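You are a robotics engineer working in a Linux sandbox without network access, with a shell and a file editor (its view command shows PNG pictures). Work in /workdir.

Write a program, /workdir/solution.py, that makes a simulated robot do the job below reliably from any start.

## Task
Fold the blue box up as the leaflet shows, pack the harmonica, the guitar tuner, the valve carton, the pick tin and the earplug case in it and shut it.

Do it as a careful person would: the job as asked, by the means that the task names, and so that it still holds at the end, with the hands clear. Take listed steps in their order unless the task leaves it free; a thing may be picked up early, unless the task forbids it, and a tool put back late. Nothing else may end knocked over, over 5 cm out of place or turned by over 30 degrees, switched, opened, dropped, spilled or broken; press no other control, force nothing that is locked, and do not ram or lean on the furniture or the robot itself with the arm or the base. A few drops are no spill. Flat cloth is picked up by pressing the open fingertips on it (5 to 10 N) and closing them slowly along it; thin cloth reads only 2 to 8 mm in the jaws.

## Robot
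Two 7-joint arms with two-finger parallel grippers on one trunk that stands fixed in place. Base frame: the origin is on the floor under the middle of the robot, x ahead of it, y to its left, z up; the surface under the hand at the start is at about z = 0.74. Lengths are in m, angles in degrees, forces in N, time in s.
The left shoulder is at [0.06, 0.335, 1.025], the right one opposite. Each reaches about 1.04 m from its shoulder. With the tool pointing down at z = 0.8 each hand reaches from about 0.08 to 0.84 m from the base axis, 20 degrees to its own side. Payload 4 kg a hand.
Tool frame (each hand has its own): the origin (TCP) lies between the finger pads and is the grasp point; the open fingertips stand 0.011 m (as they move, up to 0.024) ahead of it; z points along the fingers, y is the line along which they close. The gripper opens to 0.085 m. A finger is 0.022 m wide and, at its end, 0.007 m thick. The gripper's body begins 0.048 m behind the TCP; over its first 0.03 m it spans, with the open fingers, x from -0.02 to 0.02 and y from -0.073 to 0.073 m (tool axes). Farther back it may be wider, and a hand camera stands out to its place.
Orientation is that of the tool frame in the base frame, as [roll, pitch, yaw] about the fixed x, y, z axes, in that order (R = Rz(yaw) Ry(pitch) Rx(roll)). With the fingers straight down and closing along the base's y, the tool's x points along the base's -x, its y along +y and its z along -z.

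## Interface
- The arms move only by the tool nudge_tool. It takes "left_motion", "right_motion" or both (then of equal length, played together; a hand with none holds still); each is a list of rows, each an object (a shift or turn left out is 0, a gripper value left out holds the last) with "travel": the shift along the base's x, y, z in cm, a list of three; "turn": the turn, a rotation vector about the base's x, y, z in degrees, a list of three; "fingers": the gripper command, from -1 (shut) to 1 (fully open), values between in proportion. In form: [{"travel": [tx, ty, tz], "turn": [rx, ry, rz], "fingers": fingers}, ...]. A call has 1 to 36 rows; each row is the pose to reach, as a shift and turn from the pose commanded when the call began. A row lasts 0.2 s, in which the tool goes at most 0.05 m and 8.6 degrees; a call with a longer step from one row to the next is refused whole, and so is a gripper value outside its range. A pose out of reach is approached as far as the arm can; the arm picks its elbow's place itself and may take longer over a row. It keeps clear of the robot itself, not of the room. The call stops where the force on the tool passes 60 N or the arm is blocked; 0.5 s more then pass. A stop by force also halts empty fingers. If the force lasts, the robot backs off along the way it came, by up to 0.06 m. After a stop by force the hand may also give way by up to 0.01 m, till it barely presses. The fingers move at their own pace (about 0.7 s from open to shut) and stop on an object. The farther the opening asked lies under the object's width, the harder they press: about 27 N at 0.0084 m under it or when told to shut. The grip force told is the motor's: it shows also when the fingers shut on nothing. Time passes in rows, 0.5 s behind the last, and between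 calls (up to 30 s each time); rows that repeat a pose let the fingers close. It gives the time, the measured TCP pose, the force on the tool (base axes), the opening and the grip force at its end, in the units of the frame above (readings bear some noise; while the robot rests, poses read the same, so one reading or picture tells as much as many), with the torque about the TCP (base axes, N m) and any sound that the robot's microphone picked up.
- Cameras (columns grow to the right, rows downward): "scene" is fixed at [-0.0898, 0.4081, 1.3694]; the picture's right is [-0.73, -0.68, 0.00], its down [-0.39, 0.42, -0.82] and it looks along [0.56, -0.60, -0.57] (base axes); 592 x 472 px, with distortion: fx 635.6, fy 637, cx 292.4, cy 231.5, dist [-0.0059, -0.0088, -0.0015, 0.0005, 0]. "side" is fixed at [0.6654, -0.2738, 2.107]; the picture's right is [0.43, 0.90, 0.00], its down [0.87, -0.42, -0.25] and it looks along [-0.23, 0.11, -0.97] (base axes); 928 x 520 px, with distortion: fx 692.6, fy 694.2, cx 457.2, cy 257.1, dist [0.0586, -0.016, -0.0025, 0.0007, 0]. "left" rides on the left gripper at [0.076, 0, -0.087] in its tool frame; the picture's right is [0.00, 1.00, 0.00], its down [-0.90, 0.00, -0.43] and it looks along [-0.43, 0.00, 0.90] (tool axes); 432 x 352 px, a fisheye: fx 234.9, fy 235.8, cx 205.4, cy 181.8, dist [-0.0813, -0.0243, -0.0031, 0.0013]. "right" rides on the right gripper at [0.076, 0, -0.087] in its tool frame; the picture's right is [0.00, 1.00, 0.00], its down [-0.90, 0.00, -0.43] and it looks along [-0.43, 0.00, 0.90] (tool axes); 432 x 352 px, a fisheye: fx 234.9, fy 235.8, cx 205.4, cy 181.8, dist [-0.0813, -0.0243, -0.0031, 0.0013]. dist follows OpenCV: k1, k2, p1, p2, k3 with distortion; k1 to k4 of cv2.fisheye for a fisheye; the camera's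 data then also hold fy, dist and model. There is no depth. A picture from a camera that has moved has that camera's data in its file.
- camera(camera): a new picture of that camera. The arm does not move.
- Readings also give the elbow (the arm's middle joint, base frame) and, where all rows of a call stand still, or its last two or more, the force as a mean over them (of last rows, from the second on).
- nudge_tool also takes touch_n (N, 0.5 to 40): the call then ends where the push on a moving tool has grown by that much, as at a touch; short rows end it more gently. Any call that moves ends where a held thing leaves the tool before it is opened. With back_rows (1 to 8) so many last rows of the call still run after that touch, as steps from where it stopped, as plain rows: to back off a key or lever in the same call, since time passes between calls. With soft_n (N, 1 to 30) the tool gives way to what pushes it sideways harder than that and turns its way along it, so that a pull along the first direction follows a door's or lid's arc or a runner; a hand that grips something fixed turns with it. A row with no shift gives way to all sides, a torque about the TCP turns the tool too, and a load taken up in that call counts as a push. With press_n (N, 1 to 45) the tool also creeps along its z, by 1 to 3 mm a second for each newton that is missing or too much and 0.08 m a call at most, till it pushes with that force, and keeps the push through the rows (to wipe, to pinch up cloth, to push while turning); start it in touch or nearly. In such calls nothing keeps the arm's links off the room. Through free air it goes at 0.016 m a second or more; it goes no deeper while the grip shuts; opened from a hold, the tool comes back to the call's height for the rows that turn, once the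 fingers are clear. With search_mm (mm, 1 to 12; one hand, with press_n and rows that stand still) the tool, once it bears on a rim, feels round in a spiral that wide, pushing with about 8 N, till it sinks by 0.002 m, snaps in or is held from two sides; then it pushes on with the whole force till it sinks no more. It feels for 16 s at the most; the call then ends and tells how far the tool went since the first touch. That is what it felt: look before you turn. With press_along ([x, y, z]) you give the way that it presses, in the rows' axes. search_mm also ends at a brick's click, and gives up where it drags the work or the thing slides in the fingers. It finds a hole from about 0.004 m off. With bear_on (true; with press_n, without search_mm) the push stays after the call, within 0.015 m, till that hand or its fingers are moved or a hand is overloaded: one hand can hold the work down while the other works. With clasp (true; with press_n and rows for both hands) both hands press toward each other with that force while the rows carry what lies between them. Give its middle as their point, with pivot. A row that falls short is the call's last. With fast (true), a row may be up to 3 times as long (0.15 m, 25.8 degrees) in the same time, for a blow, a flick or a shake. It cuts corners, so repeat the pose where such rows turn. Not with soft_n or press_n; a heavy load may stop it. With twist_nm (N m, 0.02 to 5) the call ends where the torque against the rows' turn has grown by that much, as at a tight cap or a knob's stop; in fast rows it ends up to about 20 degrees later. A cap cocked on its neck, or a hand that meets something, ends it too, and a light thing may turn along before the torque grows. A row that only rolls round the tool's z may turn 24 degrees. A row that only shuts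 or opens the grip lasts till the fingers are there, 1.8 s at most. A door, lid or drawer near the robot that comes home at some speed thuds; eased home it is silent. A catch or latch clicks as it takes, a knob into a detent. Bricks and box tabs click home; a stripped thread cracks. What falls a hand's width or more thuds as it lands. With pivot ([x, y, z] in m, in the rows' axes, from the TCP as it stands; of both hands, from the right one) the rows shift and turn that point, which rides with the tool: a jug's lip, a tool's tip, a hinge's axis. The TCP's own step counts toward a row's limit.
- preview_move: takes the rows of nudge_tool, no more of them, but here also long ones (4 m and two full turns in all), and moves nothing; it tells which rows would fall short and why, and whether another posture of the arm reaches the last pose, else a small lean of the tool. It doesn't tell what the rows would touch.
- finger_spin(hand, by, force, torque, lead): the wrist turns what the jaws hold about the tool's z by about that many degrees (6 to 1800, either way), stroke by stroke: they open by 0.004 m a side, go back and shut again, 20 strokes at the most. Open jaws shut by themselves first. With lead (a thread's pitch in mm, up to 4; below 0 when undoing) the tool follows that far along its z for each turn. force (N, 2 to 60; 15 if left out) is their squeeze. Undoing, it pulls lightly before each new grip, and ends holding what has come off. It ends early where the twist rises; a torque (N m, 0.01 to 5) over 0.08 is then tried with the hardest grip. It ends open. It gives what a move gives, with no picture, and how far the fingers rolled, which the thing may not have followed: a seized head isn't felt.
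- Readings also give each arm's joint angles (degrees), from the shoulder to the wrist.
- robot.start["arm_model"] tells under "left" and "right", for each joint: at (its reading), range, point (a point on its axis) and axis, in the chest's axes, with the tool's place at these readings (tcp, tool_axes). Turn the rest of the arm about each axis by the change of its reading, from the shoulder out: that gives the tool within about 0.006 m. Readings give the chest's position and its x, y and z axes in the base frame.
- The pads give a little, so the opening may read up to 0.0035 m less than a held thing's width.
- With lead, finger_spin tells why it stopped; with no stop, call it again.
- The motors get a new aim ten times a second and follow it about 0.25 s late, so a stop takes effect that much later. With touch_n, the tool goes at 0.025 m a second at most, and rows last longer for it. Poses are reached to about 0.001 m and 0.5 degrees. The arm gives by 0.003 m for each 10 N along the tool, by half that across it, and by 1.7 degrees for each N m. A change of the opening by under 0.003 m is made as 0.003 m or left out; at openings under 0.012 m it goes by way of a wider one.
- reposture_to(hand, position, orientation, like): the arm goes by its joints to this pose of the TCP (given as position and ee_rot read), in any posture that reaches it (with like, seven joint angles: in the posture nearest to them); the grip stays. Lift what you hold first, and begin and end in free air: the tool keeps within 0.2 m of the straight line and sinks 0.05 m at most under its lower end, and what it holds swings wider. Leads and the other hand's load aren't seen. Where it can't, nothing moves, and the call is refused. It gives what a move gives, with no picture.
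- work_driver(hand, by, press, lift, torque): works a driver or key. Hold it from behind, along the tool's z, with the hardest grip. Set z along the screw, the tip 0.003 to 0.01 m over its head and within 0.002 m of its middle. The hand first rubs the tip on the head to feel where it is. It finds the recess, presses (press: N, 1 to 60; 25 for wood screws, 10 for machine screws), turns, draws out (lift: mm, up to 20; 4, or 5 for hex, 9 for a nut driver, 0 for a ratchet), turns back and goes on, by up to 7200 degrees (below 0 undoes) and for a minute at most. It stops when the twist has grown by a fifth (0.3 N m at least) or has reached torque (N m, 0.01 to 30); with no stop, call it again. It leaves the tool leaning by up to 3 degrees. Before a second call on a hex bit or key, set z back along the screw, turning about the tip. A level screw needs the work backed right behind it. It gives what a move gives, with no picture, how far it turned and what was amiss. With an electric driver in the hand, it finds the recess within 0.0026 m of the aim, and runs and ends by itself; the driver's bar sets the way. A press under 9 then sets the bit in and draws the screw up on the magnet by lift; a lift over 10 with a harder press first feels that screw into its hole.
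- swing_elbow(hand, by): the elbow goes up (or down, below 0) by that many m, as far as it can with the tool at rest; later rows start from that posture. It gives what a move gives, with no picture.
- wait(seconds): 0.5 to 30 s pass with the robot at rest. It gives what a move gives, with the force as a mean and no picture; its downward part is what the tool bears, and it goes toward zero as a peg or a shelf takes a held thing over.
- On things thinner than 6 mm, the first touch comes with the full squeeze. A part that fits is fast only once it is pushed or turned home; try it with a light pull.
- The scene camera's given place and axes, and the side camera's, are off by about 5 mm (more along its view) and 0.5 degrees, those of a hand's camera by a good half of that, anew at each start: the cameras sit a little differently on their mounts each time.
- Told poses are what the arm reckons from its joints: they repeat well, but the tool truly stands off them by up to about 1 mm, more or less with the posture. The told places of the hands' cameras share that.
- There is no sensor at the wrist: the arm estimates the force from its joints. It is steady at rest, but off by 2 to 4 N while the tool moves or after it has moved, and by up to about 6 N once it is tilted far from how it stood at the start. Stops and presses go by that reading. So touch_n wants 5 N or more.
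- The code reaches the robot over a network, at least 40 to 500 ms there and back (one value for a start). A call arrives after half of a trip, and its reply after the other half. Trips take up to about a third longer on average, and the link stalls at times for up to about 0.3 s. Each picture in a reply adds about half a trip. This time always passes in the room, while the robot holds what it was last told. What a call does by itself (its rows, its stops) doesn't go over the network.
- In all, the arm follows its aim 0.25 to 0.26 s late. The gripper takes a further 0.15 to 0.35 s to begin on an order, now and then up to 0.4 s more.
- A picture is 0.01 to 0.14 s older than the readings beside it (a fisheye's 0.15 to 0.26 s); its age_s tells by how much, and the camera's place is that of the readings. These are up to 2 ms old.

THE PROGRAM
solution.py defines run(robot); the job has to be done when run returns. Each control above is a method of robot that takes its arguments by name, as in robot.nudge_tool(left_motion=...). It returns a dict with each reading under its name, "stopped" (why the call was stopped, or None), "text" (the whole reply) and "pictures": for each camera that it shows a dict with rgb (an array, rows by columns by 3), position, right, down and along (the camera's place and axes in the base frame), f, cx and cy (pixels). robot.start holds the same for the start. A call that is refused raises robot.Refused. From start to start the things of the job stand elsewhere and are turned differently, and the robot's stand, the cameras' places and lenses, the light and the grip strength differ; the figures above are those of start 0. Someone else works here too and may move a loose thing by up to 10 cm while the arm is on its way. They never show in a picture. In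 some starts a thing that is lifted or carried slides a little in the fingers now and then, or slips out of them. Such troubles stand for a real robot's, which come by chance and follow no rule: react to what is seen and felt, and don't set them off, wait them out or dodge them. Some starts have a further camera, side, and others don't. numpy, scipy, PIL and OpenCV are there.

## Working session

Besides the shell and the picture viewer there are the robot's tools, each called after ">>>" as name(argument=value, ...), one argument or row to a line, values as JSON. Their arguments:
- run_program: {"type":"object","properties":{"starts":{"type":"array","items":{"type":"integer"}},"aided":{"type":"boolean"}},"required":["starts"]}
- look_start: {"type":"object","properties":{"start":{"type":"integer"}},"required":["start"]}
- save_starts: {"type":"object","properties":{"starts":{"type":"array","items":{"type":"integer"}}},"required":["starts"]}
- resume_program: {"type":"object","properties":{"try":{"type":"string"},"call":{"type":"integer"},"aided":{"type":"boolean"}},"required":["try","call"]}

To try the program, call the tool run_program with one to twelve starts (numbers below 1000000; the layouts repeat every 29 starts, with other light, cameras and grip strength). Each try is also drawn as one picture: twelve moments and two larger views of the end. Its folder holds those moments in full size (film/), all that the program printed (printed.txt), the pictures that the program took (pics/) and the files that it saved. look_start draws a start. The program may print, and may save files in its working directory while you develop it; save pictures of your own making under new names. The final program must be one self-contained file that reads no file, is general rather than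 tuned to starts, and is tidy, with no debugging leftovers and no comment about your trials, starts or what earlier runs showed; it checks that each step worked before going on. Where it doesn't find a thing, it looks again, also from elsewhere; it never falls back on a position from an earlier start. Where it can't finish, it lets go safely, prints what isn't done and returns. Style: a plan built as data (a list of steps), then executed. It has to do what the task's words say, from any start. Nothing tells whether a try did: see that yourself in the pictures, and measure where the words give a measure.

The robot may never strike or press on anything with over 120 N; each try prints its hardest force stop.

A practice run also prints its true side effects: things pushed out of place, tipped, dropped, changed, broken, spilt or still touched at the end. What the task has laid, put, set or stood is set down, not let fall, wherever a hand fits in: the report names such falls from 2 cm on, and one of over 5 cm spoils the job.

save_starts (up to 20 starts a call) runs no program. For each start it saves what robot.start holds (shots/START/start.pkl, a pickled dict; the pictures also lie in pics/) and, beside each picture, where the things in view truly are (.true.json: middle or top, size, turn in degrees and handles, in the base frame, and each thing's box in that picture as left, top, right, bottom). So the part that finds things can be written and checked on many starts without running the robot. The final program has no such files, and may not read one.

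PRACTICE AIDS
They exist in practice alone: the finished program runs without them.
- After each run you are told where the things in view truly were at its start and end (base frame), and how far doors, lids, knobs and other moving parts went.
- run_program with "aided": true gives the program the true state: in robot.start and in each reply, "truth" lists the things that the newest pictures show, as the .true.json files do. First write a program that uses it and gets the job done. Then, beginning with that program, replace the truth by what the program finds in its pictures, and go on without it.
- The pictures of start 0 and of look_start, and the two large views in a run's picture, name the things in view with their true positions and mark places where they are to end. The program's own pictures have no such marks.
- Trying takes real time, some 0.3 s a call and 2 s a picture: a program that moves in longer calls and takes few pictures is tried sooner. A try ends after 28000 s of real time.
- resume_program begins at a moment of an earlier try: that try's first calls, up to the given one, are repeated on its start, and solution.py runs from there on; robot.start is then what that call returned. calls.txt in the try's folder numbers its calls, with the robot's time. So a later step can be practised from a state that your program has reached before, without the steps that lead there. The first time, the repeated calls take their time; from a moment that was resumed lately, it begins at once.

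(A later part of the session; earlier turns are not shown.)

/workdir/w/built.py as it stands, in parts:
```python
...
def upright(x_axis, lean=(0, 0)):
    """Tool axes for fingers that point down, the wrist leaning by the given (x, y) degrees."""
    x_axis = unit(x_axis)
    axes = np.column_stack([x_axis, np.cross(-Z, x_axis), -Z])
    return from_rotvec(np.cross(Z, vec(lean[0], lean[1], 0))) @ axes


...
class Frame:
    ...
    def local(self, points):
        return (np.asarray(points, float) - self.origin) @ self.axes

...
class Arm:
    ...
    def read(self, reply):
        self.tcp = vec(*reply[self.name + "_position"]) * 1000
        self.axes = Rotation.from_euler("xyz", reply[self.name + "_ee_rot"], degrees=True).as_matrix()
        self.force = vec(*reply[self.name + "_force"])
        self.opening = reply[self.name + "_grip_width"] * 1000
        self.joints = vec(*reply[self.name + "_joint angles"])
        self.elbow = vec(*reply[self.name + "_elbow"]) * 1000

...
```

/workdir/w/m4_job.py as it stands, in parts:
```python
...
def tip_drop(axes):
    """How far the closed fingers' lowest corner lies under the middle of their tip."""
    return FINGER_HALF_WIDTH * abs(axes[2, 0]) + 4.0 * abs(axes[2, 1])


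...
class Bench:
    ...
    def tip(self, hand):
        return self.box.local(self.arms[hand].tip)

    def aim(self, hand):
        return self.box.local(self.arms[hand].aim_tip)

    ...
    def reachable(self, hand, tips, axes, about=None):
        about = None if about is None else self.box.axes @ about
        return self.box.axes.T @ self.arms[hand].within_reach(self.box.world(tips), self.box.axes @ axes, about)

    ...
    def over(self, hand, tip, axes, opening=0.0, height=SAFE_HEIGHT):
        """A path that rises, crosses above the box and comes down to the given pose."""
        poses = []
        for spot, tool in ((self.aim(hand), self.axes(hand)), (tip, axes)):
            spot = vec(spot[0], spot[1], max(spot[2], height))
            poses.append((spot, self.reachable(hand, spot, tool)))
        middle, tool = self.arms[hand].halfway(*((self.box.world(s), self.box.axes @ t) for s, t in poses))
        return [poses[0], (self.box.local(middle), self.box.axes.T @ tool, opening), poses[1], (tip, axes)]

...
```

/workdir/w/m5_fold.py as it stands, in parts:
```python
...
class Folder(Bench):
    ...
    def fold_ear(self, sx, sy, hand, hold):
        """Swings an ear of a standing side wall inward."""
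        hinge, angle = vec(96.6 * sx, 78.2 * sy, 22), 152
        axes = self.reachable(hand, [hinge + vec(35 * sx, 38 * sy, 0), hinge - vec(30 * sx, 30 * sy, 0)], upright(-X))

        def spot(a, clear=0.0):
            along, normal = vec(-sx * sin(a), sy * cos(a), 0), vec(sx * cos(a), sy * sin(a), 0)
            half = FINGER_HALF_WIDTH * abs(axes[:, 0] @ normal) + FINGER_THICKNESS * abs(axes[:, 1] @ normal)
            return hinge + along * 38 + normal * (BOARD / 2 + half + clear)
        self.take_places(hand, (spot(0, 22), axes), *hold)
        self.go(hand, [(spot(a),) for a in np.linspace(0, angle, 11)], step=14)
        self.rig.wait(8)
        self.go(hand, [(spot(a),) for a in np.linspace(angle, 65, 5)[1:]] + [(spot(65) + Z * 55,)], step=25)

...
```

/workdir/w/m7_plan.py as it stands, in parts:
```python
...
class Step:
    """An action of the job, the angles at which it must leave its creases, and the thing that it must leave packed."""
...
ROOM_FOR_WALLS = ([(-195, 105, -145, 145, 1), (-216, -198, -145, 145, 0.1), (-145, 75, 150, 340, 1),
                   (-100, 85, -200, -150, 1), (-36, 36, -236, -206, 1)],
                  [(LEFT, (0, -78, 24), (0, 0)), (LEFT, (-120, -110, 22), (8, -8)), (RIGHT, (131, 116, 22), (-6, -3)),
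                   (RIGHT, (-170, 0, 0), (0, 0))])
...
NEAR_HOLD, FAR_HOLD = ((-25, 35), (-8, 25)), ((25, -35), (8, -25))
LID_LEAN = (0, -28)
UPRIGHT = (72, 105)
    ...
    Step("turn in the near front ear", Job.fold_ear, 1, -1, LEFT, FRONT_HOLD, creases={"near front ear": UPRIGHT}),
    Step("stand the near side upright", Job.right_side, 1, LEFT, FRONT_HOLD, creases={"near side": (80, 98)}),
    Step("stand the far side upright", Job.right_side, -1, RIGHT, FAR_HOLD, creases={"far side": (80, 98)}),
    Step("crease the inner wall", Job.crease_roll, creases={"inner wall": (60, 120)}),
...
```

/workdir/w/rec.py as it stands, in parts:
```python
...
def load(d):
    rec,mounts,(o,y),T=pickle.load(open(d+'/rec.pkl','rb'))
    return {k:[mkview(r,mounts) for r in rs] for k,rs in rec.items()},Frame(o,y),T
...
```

```bash
cd /workdir; for s in 1 45; do sed -n '/^-- 10/,$p' runs/047_start$s/log.txt | cut -c1-200 | head -40; done
```

```text
-- 10 crease the inner wall
164  R[-0.2 29.2 13.3] F[ 2 -1 -1] box[ 3.3 -0.7]1 lbe=90 lfe=85 ls=88 rbe=90 rfe=86 rs=87
165  L[  -0.1 -210.4   17.1] F[ 4 -2 24] box[ 3.3 -0.7]1 lbe=90 lfe=85 ls=88 rbe=90 rs=87
166  R[ 0.4 29.5  2.7] F[ 2  1 34] box[ 3.3 -0.7]1 lbe=90 lfe=85 ls=88 rbe=90 rs=87
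167  L[  -0.1 -210.4   17. ] F[ 5 -4 35] box[ 3.3 -0.7]1 lbe=90 lfe=85 ls=88 rbe=90 rs=87
168  L[  -4.2 -198.1   16.9] F[  0 -14  46] box[3.3 0.3]1 fw=1 lbe=90 lfe=85 ls=88 rbe=90 rs=87
169  L[  -4.2 -197.9   16.9] F[  0 -17  45] box[3.3 0.3]1 fw=1 lbe=90 lfe=85 ls=88 rbe=90 rs=87
170  L[   0.1 -168.6   45.4] F[-1  1  0] box[3.3 0.3]1 fw=1 lbe=90 lfe=85 ls=88 rbe=90 rs=87
171  L[  -0.2 -200.9   45.8] F[1 1 1] box[3.3 0.3]1 fw=1 lbe=90 lfe=85 ls=88 rbe=90 rs=87
172  L[  -0.3 -205.4   17.4] F[ 6  0 37] box[3.3 0.3]1 fw=1 lbe=90 lfe=85 ls=88 rbe=90 rs=87
173  L[   0.3 -173.4   25.8] F[0 1 1] box[ 3.3 -0.7]1 fw=1 lbe=90 lfe=85 ls=88 rbe=90 rs=87
174  L[   0.1 -157.1   12. ] F[0 1 0] box[ 3.3 -0.7]1 fw=1 lbe=90 lfe=85 ls=88 rbe=90 rfe=86
175  L[   0.4 -147.8   12. ] F[0 0 0] box[ 3.3 -0.7]1 fw=1 lbe=90 lfe=85 ls=88 rbe=90 rfe=86
176  L[  -0.3 -142.4   22.1] F[0 1 2] box[ 3.3 -0.7]1 fw=1 lbe=90 lfe=85 ls=88 rbe=90 rfe=86
177  L[   0.2 -137.    25.2] F[-1  1  1] box[ 3.3 -0.7]1 fw=1 lbe=90 lfe=85 ls=88 rbe=90 rfe=86
178  L[  -0.3 -133.1   19.3] F[-2  1  1] box[ 3.3 -0.7]1 fw=1 lbe=90 lfe=85 ls=88 rbe=90 rfe=86
179  L[   0.2 -130.7    6.6] F[1 2 0] box[ 3.3 -0.7]1 fw=1 lbe=90 lfe=85 ls=88 rbe=90 rfe=86
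180  box[ 3.3 -0.7]1 lbe=90 lfe=85 ls=88 rbe=90 rfe=86
181  L[  -0.  -163.6   20.1] F[0 1 1] box[ 3.3 -0.7]1 lbe=90 lfe=85 ls=88 rbe=90 rs=87
182  L[   9.6 -210.3  199.6] F[2 1 1] box[ 3.3 -0.7]1 lbe=90 lfe=85 ls=88 rbe=90 rfe=86 rs=87
183  R[  9.3  69.7 220.9] F[ 2 -2  0] box[4.3 0.2]1 lbe=90 lfe=85 rbe=90 rfe=86 rs=87
184  box[4.3 0.2]1 lbe=90 lfe=85 rbe=90 rfe=86 rs=87
186  box[4.3 0.2]1 lbe=90 lfe=85 rbe=90 rfe=86 rs=87
## box(392,-103,184) err(-0.1,-1.3,-0.2) out 0.10 0.07 ns86/87 fs89/88 fbe89/90 nbe90/90 ffe86/85 nfe88/86 iw7/-0
crease the inner wall: the inner wall stands at 7 degrees
188  R[-0.3 28.9 13.1] F[ 2 -1  0] box[0.5 1.5]1 lbe=90 lfe=85 ls=88 rbe=90 rfe=86 rs=87
189  L[  -0.7 -209.9   17.1] F[ 2 -2 24] box[0.5 1.5]1 lbe=90 lfe=85 ls=88 rbe=90 rs=87
190  R[ 0.3 29.2  2.5] F[ 0 -2 36] box[0.5 1.5]1 lbe=90 ls=88 rbe=90 rfe=86 rs=87
191  L[  -0.7 -209.9   17. ] F[ 4 -3 34] box[0.5 1.5]1 lbe=90 ls=88 rbe=90 rfe=86 rs=87
192  L[  -0.9 -209.3   16.8] F[  4 -25  49] box[0.5 1.5]1 lbe=90 ls=88 rbe=90 rfe=86 rs=87
193  L[  -0.2 -171.7   44.6] F[0 1 0] box[0.5 1.5]1 lbe=90 lfe=85 ls=88 rbe=90 rs=87
194  L[  -0.2 -204.    44.1] F[1 2 2] box[0.5 1.5]1 lbe=90 ls=88 rbe=90 rfe=86 rs=87
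195  L[  -0.6 -207.3   17. ] F[ 7 -2 37] box[0.5 1.5]1 lbe=90 ls=88 rbe=90 rfe=86 rs=87
196  L[   0.6 -173.1   25.1] F[0 1 0] box[0.5 1.5]1 lbe=90 ls=88 rbe=90 rfe=86 rs=87
197  L[  -0.5 -157.3   11.6] F[ 1 -1  1] box[0.5 1.5]1 lbe=90 lfe=85 rbe=90 rfe=86 rs=87
198  L[   0.6 -147.8   12.4] F[0 1 1] box[0.5 1.5]1 lbe=90 lfe=85 rbe=90 rfe=86 rs=87
199  L[  -0.1 -142.1   22.9] F[-1  1  1] box[0.5 1.5]1 lbe=90 lfe=85 rbe=90 rfe=86 rs=87
200  L[   0.6 -136.8   25.2] F[-1  1  0] box[0.5 1.5]1 lbe=90 lfe=85 rbe=90 rfe=86 rs=87
201  L[   0.6 -133.2   19.1] F[0 2 1] box[0.5 1.5]1 lbe=90 lfe=85 rbe=90 rfe=86 rs=87
202  L[   0.  -130.6    6.2] F[1 1 0] box[0.5 1.5]1 lbe=90 lfe=85 rbe=90 rfe=86 rs=87
-- 10 crease the inner wall
179  R[-0.3 29.6 12.7] F[0 1 1] box[ 1.9 -2.2]0 ELB-0.46 lbe=90 lfe=86 ls=88 rbe=95 rfe=87 rs=89
180  L[   0.1 -210.1   18.7] F[ 1 -4 29] box[ 1.9 -2.2]0 ELB-0.46 lbe=90 lfe=86 ls=88 rbe=95 rs=89
181  R[-0.5 30.5  2.9] F[-2  2 35] box[ 1.9 -2.2]0 ELB-0.46 lbe=90 lfe=86 ls=88 rbe=95 rs=89
182  L[   0.1 -210.1   18.6] F[ 2 -7 41] box[ 1.9 -2.2]0 ELB-0.46 lbe=90 lfe=86 ls=88 rbe=95 rs=89
183  L[   0.2 -209.6   18.7] F[1 0 4] box[ 2.1 -1.3]0 ELB-0.46 lbe=90 lfe=86 ls=88 rbe=95 rs=89 stopped in row 6 (left hand): the force on the tool passed its limit at 62 N (the readings are from afte
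!! Failed: the left hand was stopped: stopped in row 6 (left hand): the force on the tool passed its limit at 62 N (the readings are from after the stop); the commanded pose is now the measured one
184  L[   8.8 -210.1  199.5] F[ 0 -2  0] box[ 2.1 -1.3]0 ELB-0.46 lbe=90 lfe=86 ls=88 rbe=95 rfe=87 rs=89
185  R[  9.6  68.9 219.1] F[ 1 -1  1] box[ 2.1 -1.3]0 lbe=90 lfe=86 rbe=95 rfe=87 rs=89
186  box[ 2.1 -1.3]0 lbe=90 lfe=86 rbe=95 rfe=87 rs=89
188  box[ 2.1 -1.3]0 lbe=90 lfe=86 rbe=95 rfe=87 rs=89
## box(385,-130,195) err(-1.0,-1.1,-0.2) out 0.09 0.06 ns89/89 fs88/88 fbe89/90 nbe94/95 ffe87/86 nfe87/87 iw1/0
crease the inner wall: the inner wall stands at 1 degrees
190  R[-0.9 29.3 11.5] F[0 1 3] box[1.4 1.4]-0 ELB-0.45 lbe=90 lfe=86 ls=88 rbe=95 rfe=87 rs=89
191  L[  -0.9 -211.4   18.9] F[ 2 -6 30] box[1.4 1.4]-0 ELB-0.45 lbe=90 lfe=86 ls=88 rbe=95 rs=89
192  R[-0.3 29.6  2.7] F[-2  4 39] box[1.4 1.4]-0 ELB-0.46 lbe=90 lfe=86 ls=88 rbe=95 rs=89
193  L[  -1.  -211.4   18.8] F[ 2 -7 40] box[1.4 1.4]-0 ELB-0.46 lbe=90 lfe=86 ls=88 rbe=95 rs=89
194  L[  -0.7 -209.1   19.4] F[0 0 0] box[0.4 1.6]-0 ELB-0.46 lbe=90 lfe=86 ls=88 rbe=95 rs=89 stopped in row 6 (left hand): the force on the tool passed its limit at 63 N (the readings are from after
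!! Failed: the left hand was stopped: stopped in row 6 (left hand): the force on the tool passed its limit at 63 N (the readings are from after the stop); the commanded pose is now the measured one
195  L[   9.1 -212.1  198.8] F[ 0 -3  0] box[0.4 1.6]-0 ELB-0.46 lbe=90 lfe=86 ls=88 rbe=95 rfe=87 rs=89
196  R[  8.9  69.2 219.1] F[0 1 2] box[0.4 1.6]-0 lbe=90 ls=88 rbe=95 rfe=87 rs=89
197  box[0.4 1.6]-0 lbe=90 ls=88 rbe=95 rfe=87 rs=89
199  box[0.4 1.6]-0 lbe=90 ls=88 rbe=95 rfe=87 rs=89
## box(385,-131,195) err(-0.7,-1.1,-0.1) out 0.09 0.06 ns89/89 fs88/88 fbe89/90 nbe94/95 ffe87/86 nfe87/87 iw1/0
crease the inner wall: the inner wall stands at 1 degrees
201  R[-0.4 28.9 10.8] F[0 0 2] box[0.7 1.1]0 ELB-0.45 lbe=90 lfe=86 ls=88 rbe=95 rfe=87 rs=89
202  L[  -0.8 -211.9   19. ] F[ 0 -2  4] box[0.7 1.1]0 ELB-0.45 lbe=90 lfe=86 ls=88 rbe=95 rs=89 stopped in row 16 (left hand): the force on the tool passed its limit at 60 N (the readings are from af
!! Failed: the left hand was stopped: stopped in row 16 (left hand): the force on the tool passed its limit at 60 N (the readings are from after the stop); the commanded pose is now the measured one
203  L[   9.4 -209.9  199.9] F[ 0 -3  0] box[0.7 1.1]0 ELB-0.45 lbe=90 lfe=86 ls=88 rbe=95 rfe=87 rs=89
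204  R[ 10.4  69.3 219.3] F[0 0 0] box[0.7 1.1]0 lbe=90 ls=88 rbe=95 rfe=87 rs=89
205  box[0.7 1.1]0 lbe=90 ls=88 rbe=95 rfe=87 rs=89
207  box[0.7 1.1]0 lbe=90 ls=88 rbe=95 rfe=87 rs=89
## box(386,-131,195) err(-0.8,-1.1,-0.1) out 0.09 0.06 ns89/89 fs88/88 fbe89/90 nbe94/95 ffe87/86 nfe87/87 iw1/0
crease the inner wall: the inner wall stands at 1 degrees
== 10: call 208 t=522 wall=830 lbe=90 ls=88 rbe=95 rfe=87 rs=89
```

```bash
cd /workdir; for s in 1 45; do sed -n '/^-- 3/,/^-- 10/p' runs/047_start$s/log.txt | grep -E '^(--|[0-9]+ +[LR]\[)' | sed 's/ELB[-0-9.]*//' | cut -c1-130; done
```

```text
-- 3 fold up the far side
68  R[-167.4   -1.     8.9] F[ 1 -1  1] box[-0.8  1.5]0 
69  L[ 25.5 -34.2  14. ] F[0 0 1] box[-0.8  1.5]0 rfe=-10 rs=86
70  L[ 25.1 -35.4   3.4] F[ 1 -3 37] box[-0.8  1.5]0 rfe=-10 rs=86
71  R[-167.4   -0.7    4.3] F[ 0 -2  0] box[-0.8  1.5]0 rfe=-10 rs=86
72  R[-160.3   -0.4   -0.2] F[-17  -4   6] box[-0.8  1.5]0 rfe=-10 rs=86
73  R[-150.5    0.5   29.7] F[-12   0   1] box[1.2 1.5]0 ls=34 rfe=-10 rs=86
74  R[-168.    -0.3   30.6] F[ 2 -1 -1] box[1.2 1.5]0 ls=11 rfe=-10 rs=86
75  R[-167.1   -0.1    4.2] F[ 0 -2 -1] box[1.2 1.5]0 ls=11 rfe=-10 rs=86
76  R[-158.3   -0.2   -0.2] F[-6 -2  6] box[1.2 1.5]0 ls=11 rfe=-10 rs=86
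77  R[-158.1   -0.1   -0.2] F[-9 -1  5] box[1.2 1.5]0 ls=11 rfe=-10 rs=86
78  R[-132.4   -0.5   36.7] F[-3  0 -3] box[1.2 1.5]0 ls=62 rfe=-10 rs=86
79  R[-74.3  -1.1  27.5] F[-6 -2 11] box[1.2 1.5]0 lbe=-12 lfe=-12 ls=142 rfe=-10 rs=86
81  R[-127.    -1.    64.2] F[ 1  0 -1] box[1.2 1.5]0 lbe=-13 lfe=-13 ls=88 rfe=-10 rs=86
82  L[  10.1 -209.9  200.3] F[1 0 0] box[ 4.2 -1.5]0 lbe=-13 lfe=-13 ls=88
83  R[ 10.4  69.5 220.8] F[ 2 -1  1] box[ 4.2 -1.5]0 lbe=-13 lfe=-13 rbe=-10 rfe=-10 rs=86
-- 4 turn in the far back ear
88  R[-131.4  115.4   22.2] F[ 1 -3  0] box[0.7 1.4]0 lbe=-13 lfe=-13 ls=88
89  L[ 25.5 -35.3  14.1] F[1 1 0] box[0.7 1.4]0 lbe=-13 ls=88 rfe=-10 rs=86
90  L[ 25.  -35.1   3.5] F[ 0 -1 36] box[0.7 1.4]0 lbe=-13 ls=88 rfe=-10 rs=86
91  R[-66.2  51.   22.7] F[ 4 -3  1] box[ 5.8 -3.6]-1 fw=1 lbe=154 lfe=-13 ls=81 rfe=-10 rs=86
93  R[-68.  105.5  77.4] F[ 0 -2  0] box[ 5.8 -2.6]-1 fw=1 lbe=91 lfe=-13 ls=80 rfe=-10 rs=86
94  L[   9.9 -210.1  200.1] F[ 1 -1 -1] box[ 5.8 -4.6]0 lbe=91 lfe=-13 ls=80 rbe=-10 rs=86
95  R[  9.   69.9 220.1] F[ 1 -2  2] box[ 5.8 -4.6]0 fw=1 lbe=91 lfe=-13 rbe=-10 rfe=-10 rs=86
-- 5 turn in the near back ear
100  R[131.6 115.4  22.3] F[ 2 -3 -2] box[0.5 0.6]1 lbe=91 rbe=-10 rfe=-10 rs=86
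101  L[ 24.6 -34.6  13.9] F[1 0 1] box[0.5 0.6]1 fw=1 ls=80 rbe=-10 rfe=-10 rs=86
102  L[ 24.6 -34.9   3.6] F[ 0  0 37] box[0.5 0.6]1 fw=1 ls=80 rbe=-10 rfe=-10 rs=86
103  R[65.5 51.4 22.8] F[-1 -1  0] box[ -8.2 -20.5]5 fw=1 lbe=90 ls=80 rbe=152 rfe=-10 rs=78
105  R[ 67.6 105.   77.8] F[ 1 -3 -2] box[ -8.3 -18.5]5 fw=1 ls=80 rbe=91 rfe=-10 rs=76
106  L[  10.4 -210.3  199.8] F[ 1  1 -1] box[ -4.3 -18.5]5 lbe=90 ls=80 rbe=91 rs=76
107  R[  9.5  69.1 221. ] F[ 3 -2 -1] box[ -4.3 -18.5]5 lbe=90 lfe=-13 rbe=91 rfe=-10 rs=76
112  L[   9.6 -210.2  199.6] F[1 1 0] box[-1.4  1. ]-0 lbe=90 lfe=-13 rbe=91 rfe=-10 rs=76
113  R[  9.6  69.3 219.9] F[3 0 1] box[-1.4  1. ]-0 lbe=90 ls=80 rbe=91 rfe=-10 rs=76
-- 6 turn in the far front ear
118  R[-0.2 29.4 13.1] F[ 2 -1  0] box[-1.2  0.8]-0 lbe=90 ls=80 rbe=91 rfe=-10 rs=76
119  L[-131.3 -116.9   21.6] F[1 0 0] box[-1.2  0.8]-0 lbe=90 lfe=-13 ls=80 rbe=91 rs=76
120  R[-0.5 29.6  2.9] F[ 0  0 30] box[-1.2  0.8]-0 lbe=90 lfe=-13 ls=80 rbe=91 rs=76
121  L[-64.7 -51.4  22.2] F[1 0 1] box[-1.2  0.8]-0 lbe=90 lfe=145 ls=84 rbe=91 rs=76
123  L[ -67.5 -105.8   77.2] F[0 0 0] box[-1.2  0.8]-0 lbe=90 lfe=85 ls=82 rbe=91 rs=76
124  L[  10.3 -210.4  199.5] F[ 1  1 -1] box[-1.2  0.8]-0 lbe=90 lfe=85 ls=82 rbe=91 rs=76
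125  R[  9.2  69.9 220.6] F[ 1 -3 -1] box[0.8 0.6]-0 lbe=90 lfe=85 rbe=91 rfe=-10 rs=76
-- 7 turn in the near front ear
130  R[-0.3 29.2 13.3] F[ 2 -2 -2] box[-0.9  1. ]-0 lbe=90 lfe=85 ls=82 rbe=91 rs=76
131  L[ 131.4 -115.6   21.3] F[1 1 2] box[-0.9  1. ]-0 lbe=90 lfe=85 ls=82 rbe=91 rfe=-10 rs=76
132  R[-0.6 29.4  2.8] F[ 0  1 33] box[-0.9  1. ]-0 lbe=90 lfe=85 ls=82 rbe=91 rfe=-10 rs=76
133  L[ 66.  -51.2  21.3] F[0 0 1] box[-0.9  1. ]-0 lbe=90 lfe=85 ls=82 rbe=91 rfe=150 rs=85
135  L[  67.5 -106.1   76.9] F[0 1 0] box[-0.9  1. ]-0 lbe=90 ls=82 rbe=91 rfe=88 rs=82
136  L[   9.7 -210.   200.1] F[ 0  1 -1] box[-0.9  1. ]-0 lbe=90 lfe=85 ls=82 rbe=91 rfe=88 rs=82
137  R[  9.1  69.6 220.5] F[ 0 -2 -1] box[1.1 1.8]-0 lbe=90 lfe=85 rbe=90 rfe=88 rs=82
-- 8 stand the near side upright
142  R[ 0.2 30.  12.8] F[ 1 -2 -2] box[0.2 1.4]-0 lbe=90 lfe=85 ls=82 rbe=90 rfe=88 rs=82
143  L[133.   -0.1  31.6] F[0 1 0] box[0.2 1.4]-0 lbe=90 lfe=85 ls=82 rbe=90 rfe=88 rs=82
144  R[-0.2 29.   2.6] F[ 1 -2 34] box[0.2 1.4]-0 lbe=90 lfe=85 ls=82 rbe=90 rfe=88 rs=82
145  L[115.2   0.4  31.8] F[1 0 1] box[0.2 1.4]-0 lbe=90 lfe=85 ls=82 rbe=90 rfe=88 rs=82
146  L[118.6   0.   32. ] F[0 1 1] box[0.2 1.4]-0 lbe=90 lfe=85 ls=82 rbe=90 rfe=88 rs=87
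147  L[  10.4 -210.6  200.2] F[1 1 0] box[0.2 1.4]-0 lbe=90 lfe=85 ls=82 rbe=90 rfe=88 rs=87
148  R[  9.5  69.5 220.5] F[ 2 -2 -2] box[1.2 1.4]-0 lbe=90 lfe=85 rbe=90 rfe=88 rs=87
-- 9 stand the far side upright
153  R[-134.1   -1.    32.3] F[ 0 -3  1] box[-0.7  0.6]-0 lbe=90 lfe=85 ls=82 rbe=90 rfe=88
154  L[ 24.5 -34.9  14.4] F[0 2 1] box[3.3 0.3]1 lbe=90 lfe=85 ls=82 rbe=90 rfe=88 rs=92
155  L[ 23.1 -34.9  12.1] F[-3  2 51] box[3.3 0.3]1 lbe=90 lfe=85 ls=82 rbe=90 rfe=87 rs=92
156  R[-115.4    0.1   33. ] F[-1 -1  2] box[3.3 0.3]1 lbe=90 lfe=85 ls=82 rbe=90 rfe=87 rs=92
157  R[-119.4   -0.5   32.9] F[ 0 -4 -2] box[3.3 0.3]1 lbe=90 lfe=85 ls=88 rbe=90 rfe=87 rs=92
158  L[  10.3 -210.3  200.1] F[1 1 0] box[13.7 -8.4]1 lbe=90 lfe=85 ls=88 rbe=90 rfe=86
159  R[  9.5  69.6 220.4] F[ 1 -6 -2] box[13.7 -8.4]1 lbe=90 lfe=85 ls=88 rbe=90 rfe=86
-- 10 crease the inner wall
-- 3 fold up the far side
66  R[-168.1   -1.2    8. ] F[ 0 -1  1] box[0.3 1.7]0 
67  L[ 24.9 -35.1  13.5] F[ 0 -2 -1] box[0.3 1.7]0 rfe=-15 rs=88
68  L[ 25.  -35.    4.5] F[ 0 -3 39] box[0.3 1.7]0 rfe=-15 rs=88
69  R[-167.6   -0.8    3.9] F[1 0 0] box[0.3 1.7]0 rfe=-15 rs=88
70  R[-159.7   -0.4   -0.1] F[-14   1   7] box[0.3 1.7]0 rfe=-15 rs=88
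71  R[-150.8   -0.1   29.1] F[-11   2   3] box[1.3 1.7]0 ls=34 rfe=-15 rs=88
72  R[-168.5   -0.4   28.8] F[-1  2  0] box[1.3 1.7]0 ls=11 rfe=-15 rs=88
73  R[-168.    -0.     3.9] F[1 0 1] box[1.3 1.7]0 ls=11 rfe=-15 rs=88
74  R[-158.3   -0.6   -0.1] F[-6  2  7] box[1.3 1.7]0 ls=11 rfe=-15 rs=88
75  R[-134.3   -0.3   36.4] F[-2  0  0] box[1.3 1.7]0 ls=59 rfe=-15 rs=88
76  R[-75.5  -0.8  26.9] F[-5  2 15] box[1.3 1.7]0 lbe=-11 lfe=-11 ls=141 rfe=-15 rs=88
78  R[-127.7   -0.7   64.2] F[1 1 1] box[1.3 1.7]0 lbe=-13 lfe=-13 ls=87 rfe=-15 rs=88
79  L[  10.4 -210.3  199.4] F[ 1 -1  0] box[ 4.3 -2.3]0 lbe=-13 lfe=-13 ls=87
80  R[  9.3  69.8 220. ] F[-1  1  0] box[ 4.3 -2.3]0 lbe=-13 lfe=-13 rbe=-15 rfe=-15 rs=88
-- 4 turn in the far back ear
85  R[-132.2  115.4   22.4] F[1 1 2] box[0.9 1.4]0 lbe=-13 lfe=-13 ls=87
86  L[ 25.  -34.7  13.8] F[ 1 -1  0] box[0.9 1.4]0 lbe=-13 ls=87 rfe=-15 rs=88
87  L[ 24.9 -34.7   4.4] F[ 2 -4 38] box[0.9 1.4]0 lbe=-13 ls=87 rfe=-15 rs=88
88  R[-66.2  51.4  21.5] F[3 1 1] box[3.9 0.4]-1 lbe=154 lfe=-13 ls=81 rfe=-15 rs=88
90  R[-68.3 106.   77.1] F[0 0 2] box[3.9 1.4]-1 lbe=91 lfe=-13 ls=80 rfe=-15 rs=88
91  L[  10.3 -210.   199.7] F[ 1 -1 -1] box[ 5.9 -2.6]-1 lbe=91 lfe=-13 ls=80 rbe=-15 rs=88
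92  R[  8.9  70.  219.7] F[0 1 2] box[ 5.9 -2.6]-1 lbe=91 ls=80 rbe=-15 rfe=-15 rs=88
-- 5 turn in the near back ear
97  R[129.7 116.7  22.4] F[1 0 1] box[1.7 1.7]-0 lbe=91 rbe=-15 rfe=-15 rs=88
98  L[ 25.6 -34.3  13.2] F[ 0 -3  1] box[1.7 1.7]-0 ls=80 rbe=-15 rfe=-15 rs=88
99  L[ 25.1 -35.1   4.2] F[-1 -4 40] box[1.7 1.7]-0 ls=80 rbe=-15 rfe=-15 rs=88
100  R[66.2 52.7 23.7] F[4 2 6] box[-11.1 -12.5]8 bw=1 fw=1 lfe=-13 ls=80 rbe=-10 rfe=-16 rs=139
102  R[ 66.5 105.8  77.9] F[1 0 0] box[-10.1 -11.5]9 fw=1 lfe=-13 ls=80 rbe=2 rfe=-16 rs=88
103  L[  10.1 -209.9  199.8] F[ 1 -1 -1] box[ -4.1 -12.4]9 lbe=90 ls=80 rbe=2 rfe=-16 rs=88
104  R[  9.3  69.4 220.4] F[ 0 -1  0] box[ -4.1 -12.4]9 lbe=90 lfe=-13 rbe=2 rfe=-16 rs=88
109  L[   9.9 -210.4  199.4] F[ 0 -2  0] box[1.  0.8]-0 lbe=90 lfe=-13 rbe=2 rfe=-16 rs=88
110  R[  9.   70.  220.5] F[1 0 1] box[1.  0.8]-0 lbe=90 ls=80 rbe=2 rfe=-16 rs=88
115  R[131.2 115.7  21.5] F[2 1 1] box[0.6 0.9]-0 lbe=90 rbe=2 rfe=-16 rs=88
116  L[ 25.1 -35.2  13.9] F[ 0 -2  2] box[0.6 0.9]-0 ls=80 rbe=2 rfe=-16 rs=88
117  L[ 24.7 -34.8   4.4] F[ 0 -2 40] box[0.6 0.9]-0 ls=80 rbe=2 rfe=-16 rs=88
118  R[64.6 51.2 23. ] F[-1 -1  1] box[ -7.1 -10.1]6 fw=1 lfe=-13 ls=80 rbe=160 rfe=-16 rs=79
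120  R[ 67.1 105.7  77.7] F[2 2 1] box[-6.9 -9.1]6 fw=1 lfe=-13 ls=80 rbe=96 rfe=-16 rs=79
121  L[  10.2 -209.9  199.5] F[ 1 -2 -1] box[ -3.1 -10.7]6 lbe=90 ls=80 rbe=96 rfe=-16 rs=79
122  R[  9.3  70.7 220.9] F[-1  1  0] box[ -3.1 -10.7]6 lbe=90 lfe=-13 rbe=96 rfe=-16 rs=79
127  L[  10.4 -209.8  199.4] F[ 0 -2  1] box[-0.2  1.4]-1 lbe=90 lfe=-13 rbe=96 rfe=-16 rs=79
128  R[  8.5  70.2 220.1] F[0 0 0] box[-0.2  1.4]-1 lbe=90 ls=80 rbe=96 rfe=-16 rs=79
-- 6 turn in the far front ear
133  R[-0.6 29.6 13.1] F[0 2 2] box[0.5 1.3]-0  lbe=90 lfe=-13 ls=80 rbe=96 rs=79
134  L[-131.4 -115.9   21.4] F[ 0 -1  2] box[0.5 1.3]-0  lbe=90 lfe=-13 ls=80 rbe=96 rs=79
135  R[-1.6 30.1  2.8] F[-2  4 38] box[0.5 1.3]-0  lbe=90 lfe=-13 ls=80 rbe=96 rs=79
136  L[-64.9 -52.   21.4] F[1 0 0] box[0.5 1.3]-0  lbe=90 lfe=147 ls=86 rbe=96 rs=79
138  L[ -67.  -105.9   77.2] F[ 1 -2  1] box[0.5 1.3]-0  lbe=90 lfe=86 ls=83 rbe=95 rs=79
139  L[  10.3 -210.2  199.2] F[ 0 -2  0] box[0.5 1.3]-0  lbe=90 lfe=86 ls=83 rbe=95 rs=79
140  R[  9.2  70.2 220.6] F[ 0 -1  1] box[2.4 0.8]-0 lbe=90 lfe=86 rbe=95 rfe=-16 rs=79
-- 7 turn in the near front ear
145  R[-0.6 29.8 12.7] F[1 0 3] box[0.4 0.7]-0  lbe=90 lfe=86 ls=83 rbe=95 rs=79
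146  L[ 131.4 -116.    21.4] F[ 0 -1  0] box[0.4 0.7]-0  lbe=90 lfe=86 ls=83 rbe=95 rfe=-16 rs=79
147  R[-1.2 30.7  2.6] F[ 0  4 37] box[0.4 0.7]-0  lbe=90 lfe=86 ls=83 rbe=95 rfe=-16 rs=79
148  L[ 65.8 -51.2  21.2] F[-1 -3  0] box[0.4 0.7]-0  lbe=90 lfe=86 ls=83 rbe=95 rfe=149 rs=85
150  L[  67.7 -106.2   76.8] F[ 0  0 -1] box[0.4 0.7]-0  lbe=90 ls=83 rbe=95 rfe=87 rs=82
151  L[  10.5 -210.6  199.3] F[ 0 -2  1] box[0.4 0.7]-0  lbe=90 lfe=86 ls=83 rbe=95 rfe=87 rs=82
152  R[  9.2  70.6 220.5] F[1 0 2] box[1.6 1.4]-0 lbe=90 lfe=86 rbe=95 rfe=87 rs=82
-- 8 stand the near side upright
157  R[-0.7 30.  12.9] F[-1  0  2] box[1.  1.5]-0  lbe=90 lfe=86 ls=83 rbe=95 rfe=87 rs=82
158  L[133.1   0.   30.9] F[ 0 -1  0] box[1.  1.5]-0  lbe=90 lfe=86 ls=83 rbe=95 rfe=87 rs=82
159  R[-1.3 30.1  2.7] F[-1  3 37] box[0.7 0.6]-0  lbe=90 lfe=86 ls=83 rbe=95 rfe=87 rs=82
160  L[115.5   0.1  31.2] F[ 0 -1  1] box[0.7 0.6]-0  lbe=90 lfe=86 ls=83 rbe=95 rfe=87 rs=84
161  L[119.2   0.2  31.5] F[ 1 -1 -1] box[0.7 0.6]-0  lbe=90 lfe=86 ls=83 rbe=95 rfe=87 rs=89
162  L[  10.4 -210.2  199.2] F[ 0 -2  0] box[0.7 0.6]-0  lbe=90 lfe=86 ls=83 rbe=95 rfe=87 rs=89
163  R[  8.4  70.2 220.8] F[ 0 -1 -1] box[2.9 1. ]-0 lbe=90 lfe=86 rbe=95 rfe=87 rs=89
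-- 9 stand the far side upright
168  R[-134.1   -0.4   32.2] F[1 1 2] box[1.1 0.7]-0 lbe=90 lfe=86 ls=83 rbe=95 rfe=87
169  L[ 24.8 -34.7  15.3] F[ 1 -1  4] box[2.1 0.5]1 lbe=90 lfe=86 ls=83 rbe=95 rfe=87 rs=92
170  L[ 23.6 -33.9  13.8] F[ 0 -1 56] box[2.1 0.5]1 lbe=90 lfe=86 ls=83 rbe=95 rfe=87 rs=92
171  R[-115.7    0.5   33.1] F[0 0 1] box[2.1 0.5]1 lbe=90 lfe=86 ls=83 rbe=95 rfe=87 rs=92
172  R[-119.8    0.4   32.6] F[1 0 2] box[2.1 0.5]1 lbe=90 lfe=86 ls=88 rbe=95 rfe=87 rs=92
173  L[   9.5 -210.4  198.9] F[-1 -2 -1] box[  8.3 -11.4]1 lbe=90 lfe=86 ls=88 rbe=95 rfe=87
174  R[  8.9  70.3 220.4] F[0 0 0] box[  8.3 -11.4]1 lbe=90 lfe=86 rbe=95 rfe=87 rs=89
-- 10 crease the inner wall
```

View /workdir/runs/047_start45/film.png

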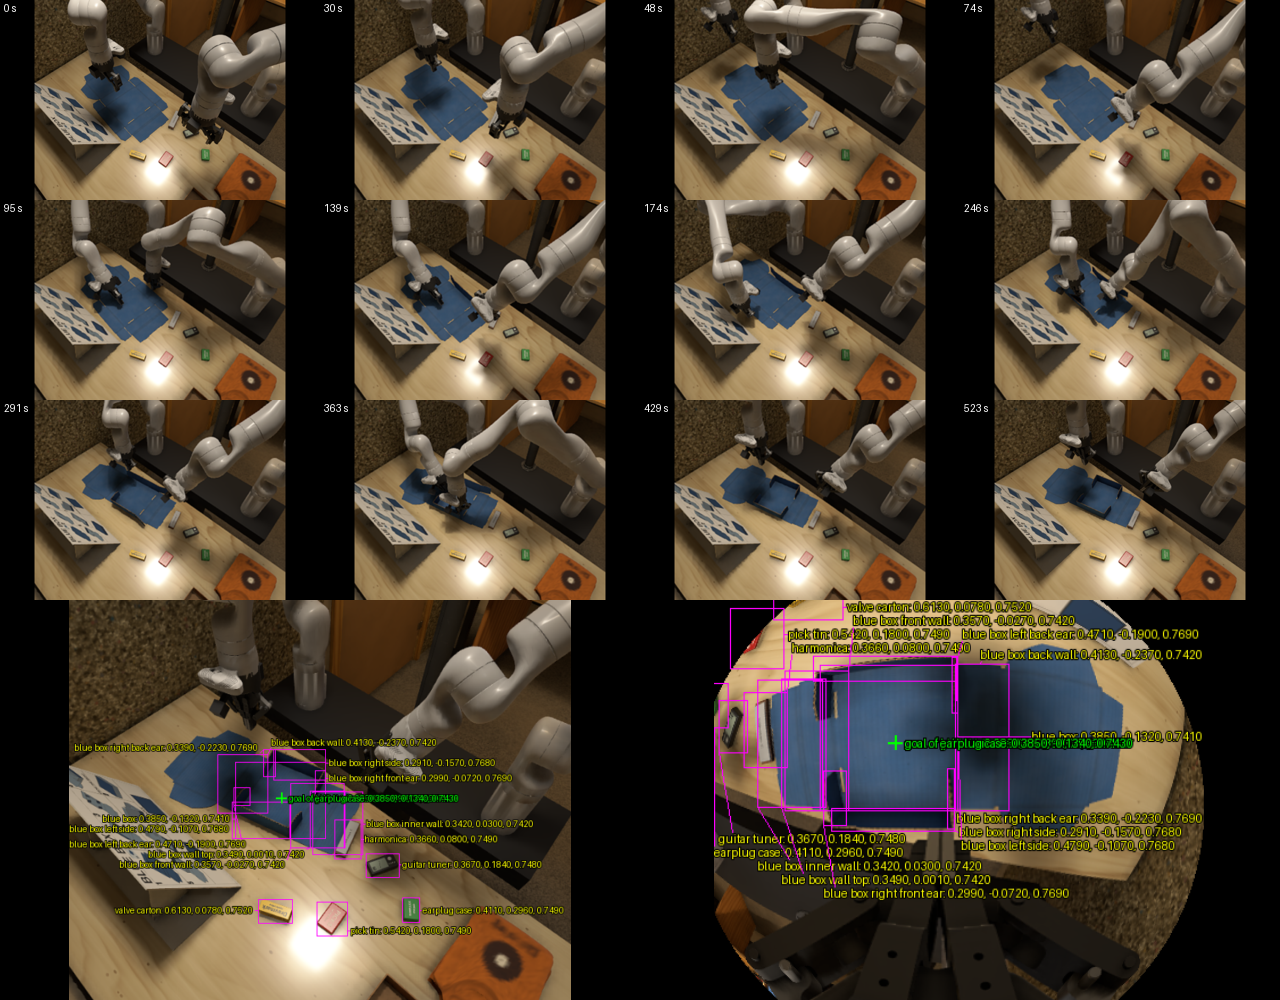

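```bash
cd /workdir/w; cat > lg2.py <<'E'
import pickle,sys,numpy as np
np.set_printoptions(precision=1,suppress=True,linewidth=200)
from scipy.spatial.transform import Rotation as R
L=pickle.load(open(sys.argv[1]+'/log.pkl','rb')); t0,t1=float(sys.argv[2]),float(sys.argv[3])
for name,kw,o,aims in L:
    if t0<=o['t']<=t1:
        print(name[:5],f"{o['t']:.1f}",*[f"{h[0]} {np.array(o[h+'_position'])*1000} rot{np.array(o[h+'_ee_rot'])} F{np.array(o[h+'_force'])} el{np.array(o[h+'_elbow'])*1000}" for h in('left','right')])
E
grep -E '^(9[6-9]|10[0-7]) ' ../runs/047_start1/calls.txt | cut -c1-100; grep '^==' ../runs/047_start1/log.txt | cut -c1-60
```

```text
96 266.1 s wait
97 266.3 s camera
98 267.6 s wait
99 267.7 s camera
100 271.4 s nudge_tool
101 274.1 s nudge_tool
102 276.2 s nudge_tool
103 279.3 s nudge_tool
104 287.9 s wait
105 290.1 s nudge_tool
106 292.8 s nudge_tool
107 294.7 s nudge_tool
== 0: call 36 t=84 wall=119 
== 1: call 57 t=149 wall=266 rbe=-10 rfe=-10 rs=86
== 2: call 67 t=170 wall=300 rbe=-10 rfe=-10 rs=86
== 3: call 87 t=236 wall=415 lbe=-13 lfe=-13 rbe=-10 rfe=-10
== 4: call 99 t=268 wall=459 fw=1 lbe=91 lfe=-13 rbe=-10 rfe
== 5: call 117 t=305 wall=510 lbe=90 ls=80 rbe=91 rfe=-10 rs
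== 6: call 129 t=334 wall=549 lbe=90 lfe=85 rbe=91 rfe=-10 r
== 7: call 141 t=364 wall=593 lbe=90 lfe=85 rbe=90 rfe=88 rs
== 8: call 152 t=390 wall=628 lbe=90 lfe=85 rbe=90 rfe=88 rs
== 9: call 163 t=418 wall=667 lbe=90 lfe=85 ls=88 rbe=90 rfe
== 10: call 233 t=559 wall=908 lbe=90 lfe=85 rbe=90 rfe=86 r
```

```bash
cd /workdir/w; python3 lg2.py ../runs/047_start1 238 293; echo; python3 lg2.py ../runs/047_start1 395 412; ls ../runs/047_start1/film; grep -n "def ear" -A16 lib.py | head -60
```

```text
nudge 240.0 l [407.9  82.3 962.1] rot[155.2  -0.2  -0.2] F[-1.4 -0.4 -0.5] el[ 186.2  341.  1426. ] r [ 544.4 -250.8  786.4] rot[179.9  -0.2  -0.2] F[-1.3  2.9  0.2] el[ 356.  -364.1 1322. ]
nudge 242.7 l [385.2 -89.  775.9] rot[155.   -7.8   1.4] F[-0.8 -1.   0.1] el[ 302.9  179.  1332.9] r [ 544.3 -251.   786.8] rot[-180.    -0.3   -0.2] F[-1.9  2.  -0.7] el[ 356.  -365.1 1322. ]
nudge 244.7 l [385.3 -88.6 764.9] rot[153.3  -8.9   1.6] F[-0.1  1.5 36.1] el[ 318.   181.8 1321.9] r [ 543.7 -250.9  787.1] rot[-180.    -0.3   -0.2] F[-2.   2.  -0.7] el[ 356.  -365.1 1322. ]
nudge 248.6 l [380.7 -83.9 764.7] rot[153.8  -8.2   1.2] F[-6.7  8.3 43.6] el[ 318.1  183.9 1324.1] r [ 479.5 -186.   786.9] rot[-180.    -0.3   -0.2] F[-4.2  2.6  1.2] el[ 334.  -315.1 1343.9]
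wait 257.2 l [381.  -84.4 764.7] rot[153.8  -8.2   1.2] F[-6.2  7.1 42.5] el[ 317.9  183.9 1323. ] r [ 479.6 -186.4  786.4] rot[179.9  -0.3  -0.2] F[-3.2  2.3  0.3] el[ 334.  -315.1 1342.8]
nudge 259.4 l [381.  -84.6 764.8] rot[153.8  -8.2   1.2] F[-6.1  7.1 42.4] el[ 317.9  183.9 1323. ] r [ 481.  -240.5  841.6] rot[-180.    -0.3   -0.2] F[ 0.   2.3 -0.2] el[ 294.1 -362.  1373. ]
nudge 262.3 l [405.1  85.8 962.1] rot[155.   -0.3  -0.5] F[-0.6  0.8 -1.3] el[ 183.1  342.8 1427. ] r [ 481.5 -240.8  841.8] rot[-180.    -0.2   -0.2] F[-1.4  2.1 -2.3] el[ 294.1 -362.  1373. ]
nudge 264.9 l [405.3  85.9 962. ] rot[155.   -0.3  -0.4] F[-1.  -0.7 -0.6] el[ 183.1  342.8 1427. ] r [ 404.2 -204.5  984.3] rot[-180.    -0.2   -0.2] F[-1.2  2.1  1.6] el[ 161.1 -349.1 1432.9]
wait 266.1 l [405.3  85.9 962. ] rot[155.   -0.3  -0.4] F[-1.  -0.8 -0.4] el[ 183.9  343.  1427.1] r [ 404.2 -204.5  984.2] rot[-180.    -0.2   -0.2] F[-1.3  2.1  1.4] el[ 161.1 -349.1 1432.9]
wait 267.6 l [405.3  85.9 962. ] rot[155.   -0.3  -0.4] F[-1.  -0.7 -0.4] el[ 183.9  343.  1427.1] r [ 404.2 -204.5  984.2] rot[-180.    -0.2   -0.2] F[-1.2  2.2  1.5] el[ 161.1 -349.1 1432.9]
nudge 271.4 l [405.3  86.  962. ] rot[155.   -0.3  -0.4] F[-0.7 -1.4 -0.2] el[ 183.   342.9 1427. ] r [ 276.5 -242.5  786.5] rot[178.6   2.7  -0.7] F[-1.8  2.6 -2.4] el[ 253. -310. 1398.]
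nudge 274.1 l [381.2 -84.2 775.6] rot[154.8  -7.6   1.2] F[-0.9 -0.2  1. ] el[ 305.9  183.9 1334. ] r [ 277.1 -242.6  786.8] rot[178.6   2.6  -0.7] F[ 0.6  2.8 -1.6] el[ 251.8 -308.9 1399.1]
nudge 276.2 l [380.8 -83.3 765. ] rot[153.1  -8.7   1.5] F[ 0.2  0.3 36.6] el[ 321.1  186.9 1322.9] r [ 276.8 -242.6  786.9] rot[178.6   2.5  -0.7] F[ 0.5  2.8 -1.5] el[ 251.8 -308.9 1399.1]
nudge 279.3 l [384.  -73.9 765.1] rot[154.1  -8.7   1.8] F[ 2.5 15.4 40. ] el[ 318.1  188.8 1326.1] r [ 343.4 -179.3  787. ] rot[178.5   2.5  -0.7] F[0.7 1.3 0.4] el[ 285.9 -291.9 1377.9]
wait 287.9 l [383.8 -74.7 764.7] rot[154.   -8.7   1.7] F[ 2.3 14.1 39.3] el[ 318.1  188.8 1326.1] r [ 343.  -179.2  787.1] rot[178.5   2.5  -0.7] F[0.6 1.3 0. ] el[ 285.9 -291.9 1377.9]
nudge 290.1 l [383.7 -75.  764.7] rot[154.   -8.7   1.7] F[ 2.1 13.8 39.7] el[ 318.1  189.1 1325.1] r [ 340.6 -232.9  842. ] rot[178.5   2.5  -0.7] F[-0.5  3.2 -2.1] el[ 226.  -347.1 1411. ]
nudge 292.8 l [401.   91.2 961.8] rot[155.1  -0.2  -1. ] F[-0.8 -1.4 -0.6] el[ 182.   349.9 1426.9] r [ 341.  -233.1  841.5] rot[178.6   2.6  -0.7] F[-0.4  3.8 -0.5] el[ 226.9 -346.9 1411. ]

nudge 397.8 l [383.5 108.8 961.8] rot[155.   -0.2   4.2] F[-0.7 -1.2  0. ] el[ 155.   359.1 1433.9] r [ 541.  -101.1  796.5] rot[ 179.9   -0.2 -176.1] F[0.2 2.6 0.8] el[ 431.9 -375.  1216.2]
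nudge 400.5 l [376.4 -68.4 776.1] rot[154.8  -7.6   5.8] F[ 0.5 -1.9  0.8] el[ 294.9  182.1 1341.1] r [ 540.  -101.5  796.4] rot[ 179.9   -0.2 -176.2] F[-0.5  3.2  0.4] el[ 432.  -375.9 1216. ]
nudge 402.6 l [377.7 -68.6 774. ] rot[155.7  -8.2   5.5] F[ 3.2 -1.7 51.2] el[ 291.  175. 1341.] r [ 539.6 -101.5  796.7] rot[ 179.9   -0.2 -176.2] F[-0.6  3.1  0.5] el[ 432.  -375.9 1216. ]
nudge 403.4 l [377.8 -68.5 773.9] rot[155.8  -8.1   5.5] F[ 3.2 -1.8 50.3] el[ 290.1  175.  1341. ] r [ 522.4 -103.5  797.2] rot[ 179.9   -0.1 -176.2] F[1.3 1.2 2. ] el[ 427. -379. 1225.]
nudge 406.1 l [377.9 -68.3 773.8] rot[155.9  -8.1   5.6] F[ 3.2 -1.5 50.9] el[ 290.1  175.  1341. ] r [ 526.4 -102.6  797.1] rot[ 179.9   -0.3 -176.2] F[-0.3  3.5 -1.6] el[ 428. -378. 1223.]
nudge 408.8 l [381.5 107.9 962. ] rot[154.9  -0.3   3.9] F[-0.9 -0.8  0.1] el[ 154.9  364.3 1433.1] r [ 526.7 -102.7  797. ] rot[ 179.9   -0.2 -176.2] F[-1.4  2.7 -1.9] el[ 428. -378. 1223.]
00_0s.png
01_36s.png
02_53s.png
03_79s.png
04_105s.png
05_144s.png
06_188s.png
07_249s.png
08_309s.png
09_387s.png
10_455s.png
11_559s.png
```

```bash
cd /workdir/w; python3 - <<'E'
import re
def sub(f,a,b):
    s=open(f).read(); assert s.count(a)==1,(f,a,s.count(a)); open(f,'w').write(s.replace(a,b))
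sub('m4_job.py','''        poses = []
        for spot, tool in ((self.aim(hand), self.axes(hand)), (tip, axes)):''','''        poses = []
        for spot, tool in ((self.tip(hand), self.axes(hand)), (tip, axes)):''')
sub('m4_job.py','''        return [poses[0], (self.box.local(middle), self.box.axes.T @ tool, opening), poses[1], (tip, axes)]''',
'''        ease_off = [(self.tip(hand),)] * 2 if np.linalg.norm(self.tip(hand) - self.aim(hand)) > 4 else []
        return ease_off + [poses[0], (self.box.local(middle), self.box.axes.T @ tool, opening), poses[1], (tip, axes)]''')
sub('m5_fold.py','''        """Swings an ear of a standing side wall inward."""
        hinge, angle = vec(96.6 * sx, 78.2 * sy, 22), 152
        axes = self.reachable(hand, [hinge + vec(35 * sx, 38 * sy, 0), hinge - vec(30 * sx, 30 * sy, 0)], upright(-X))
''','''        """Swings an ear of a standing side wall inward. It starts low and far out, or the wall would lean and jam it."""
        hinge, angle = vec(96.6 * sx, 78.2 * sy, 0), 152
        axes = self.reachable(hand, [hinge + vec(35 * sx, 48 * sy, 8), hinge + vec(-30 * sx, -30 * sy, 22)], upright(-X))
''')
sub('m5_fold.py','''            return hinge + along * 38 + normal * (BOARD / 2 + half + clear)''','''            radius, height = np.interp(a, (40, 100), (47, 38)), np.interp(a, (40, 80), (7 + tip_drop(axes), 22))
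            return hinge + along * radius + Z * height + normal * (BOARD / 2 + half + clear)''')
sub('m7_plan.py','''(-100, 85, -200, -150, 1), (-36, 36, -236, -206, 1)],''','''(-100, 85, -200, -150, 1), (-36, 36, -236, -206, 1), (108, 144, -140, -110, 0.2)],''')
sub('m7_plan.py','''    Step("stand the near side upright",''','''    Step("make room for the front wall", Job.slide, *ROOM_FOR_WALLS),
    Step("stand the near side upright",''')
sub('m7_plan.py','''Job.right_side, -1, RIGHT, FAR_HOLD,''','''Job.right_side, -1, RIGHT, BETWEEN_EARS,''')
sub('m7_plan.py','''LID_LEAN = (0, -28)''','''BETWEEN_EARS = (0, -35), (0, -27)
LID_LEAN = (0, -28)''')
E
cat > ../w/sm.sh <<'E'
#!/bin/bash
# summary of a run: sm.sh NNN [from-step]
for d in /workdir/runs/$1_start*; do echo "=== $d"; sed -n "/^-- ${2:-0} /,\$p" $d/log.txt | grep -E '^(##|--|!!|Trace|[A-Za-z]*Error)' | awk '/^--/{printf "%s%s:", (n++?"\n":""), $2; next}{printf " %s", $0} END{print ""}' | sed 's/## //g' | cut -c1-${3:-260}; done
E
chmod +x sm.sh; python3 -c "import dev"
```

```text
(no output)
```

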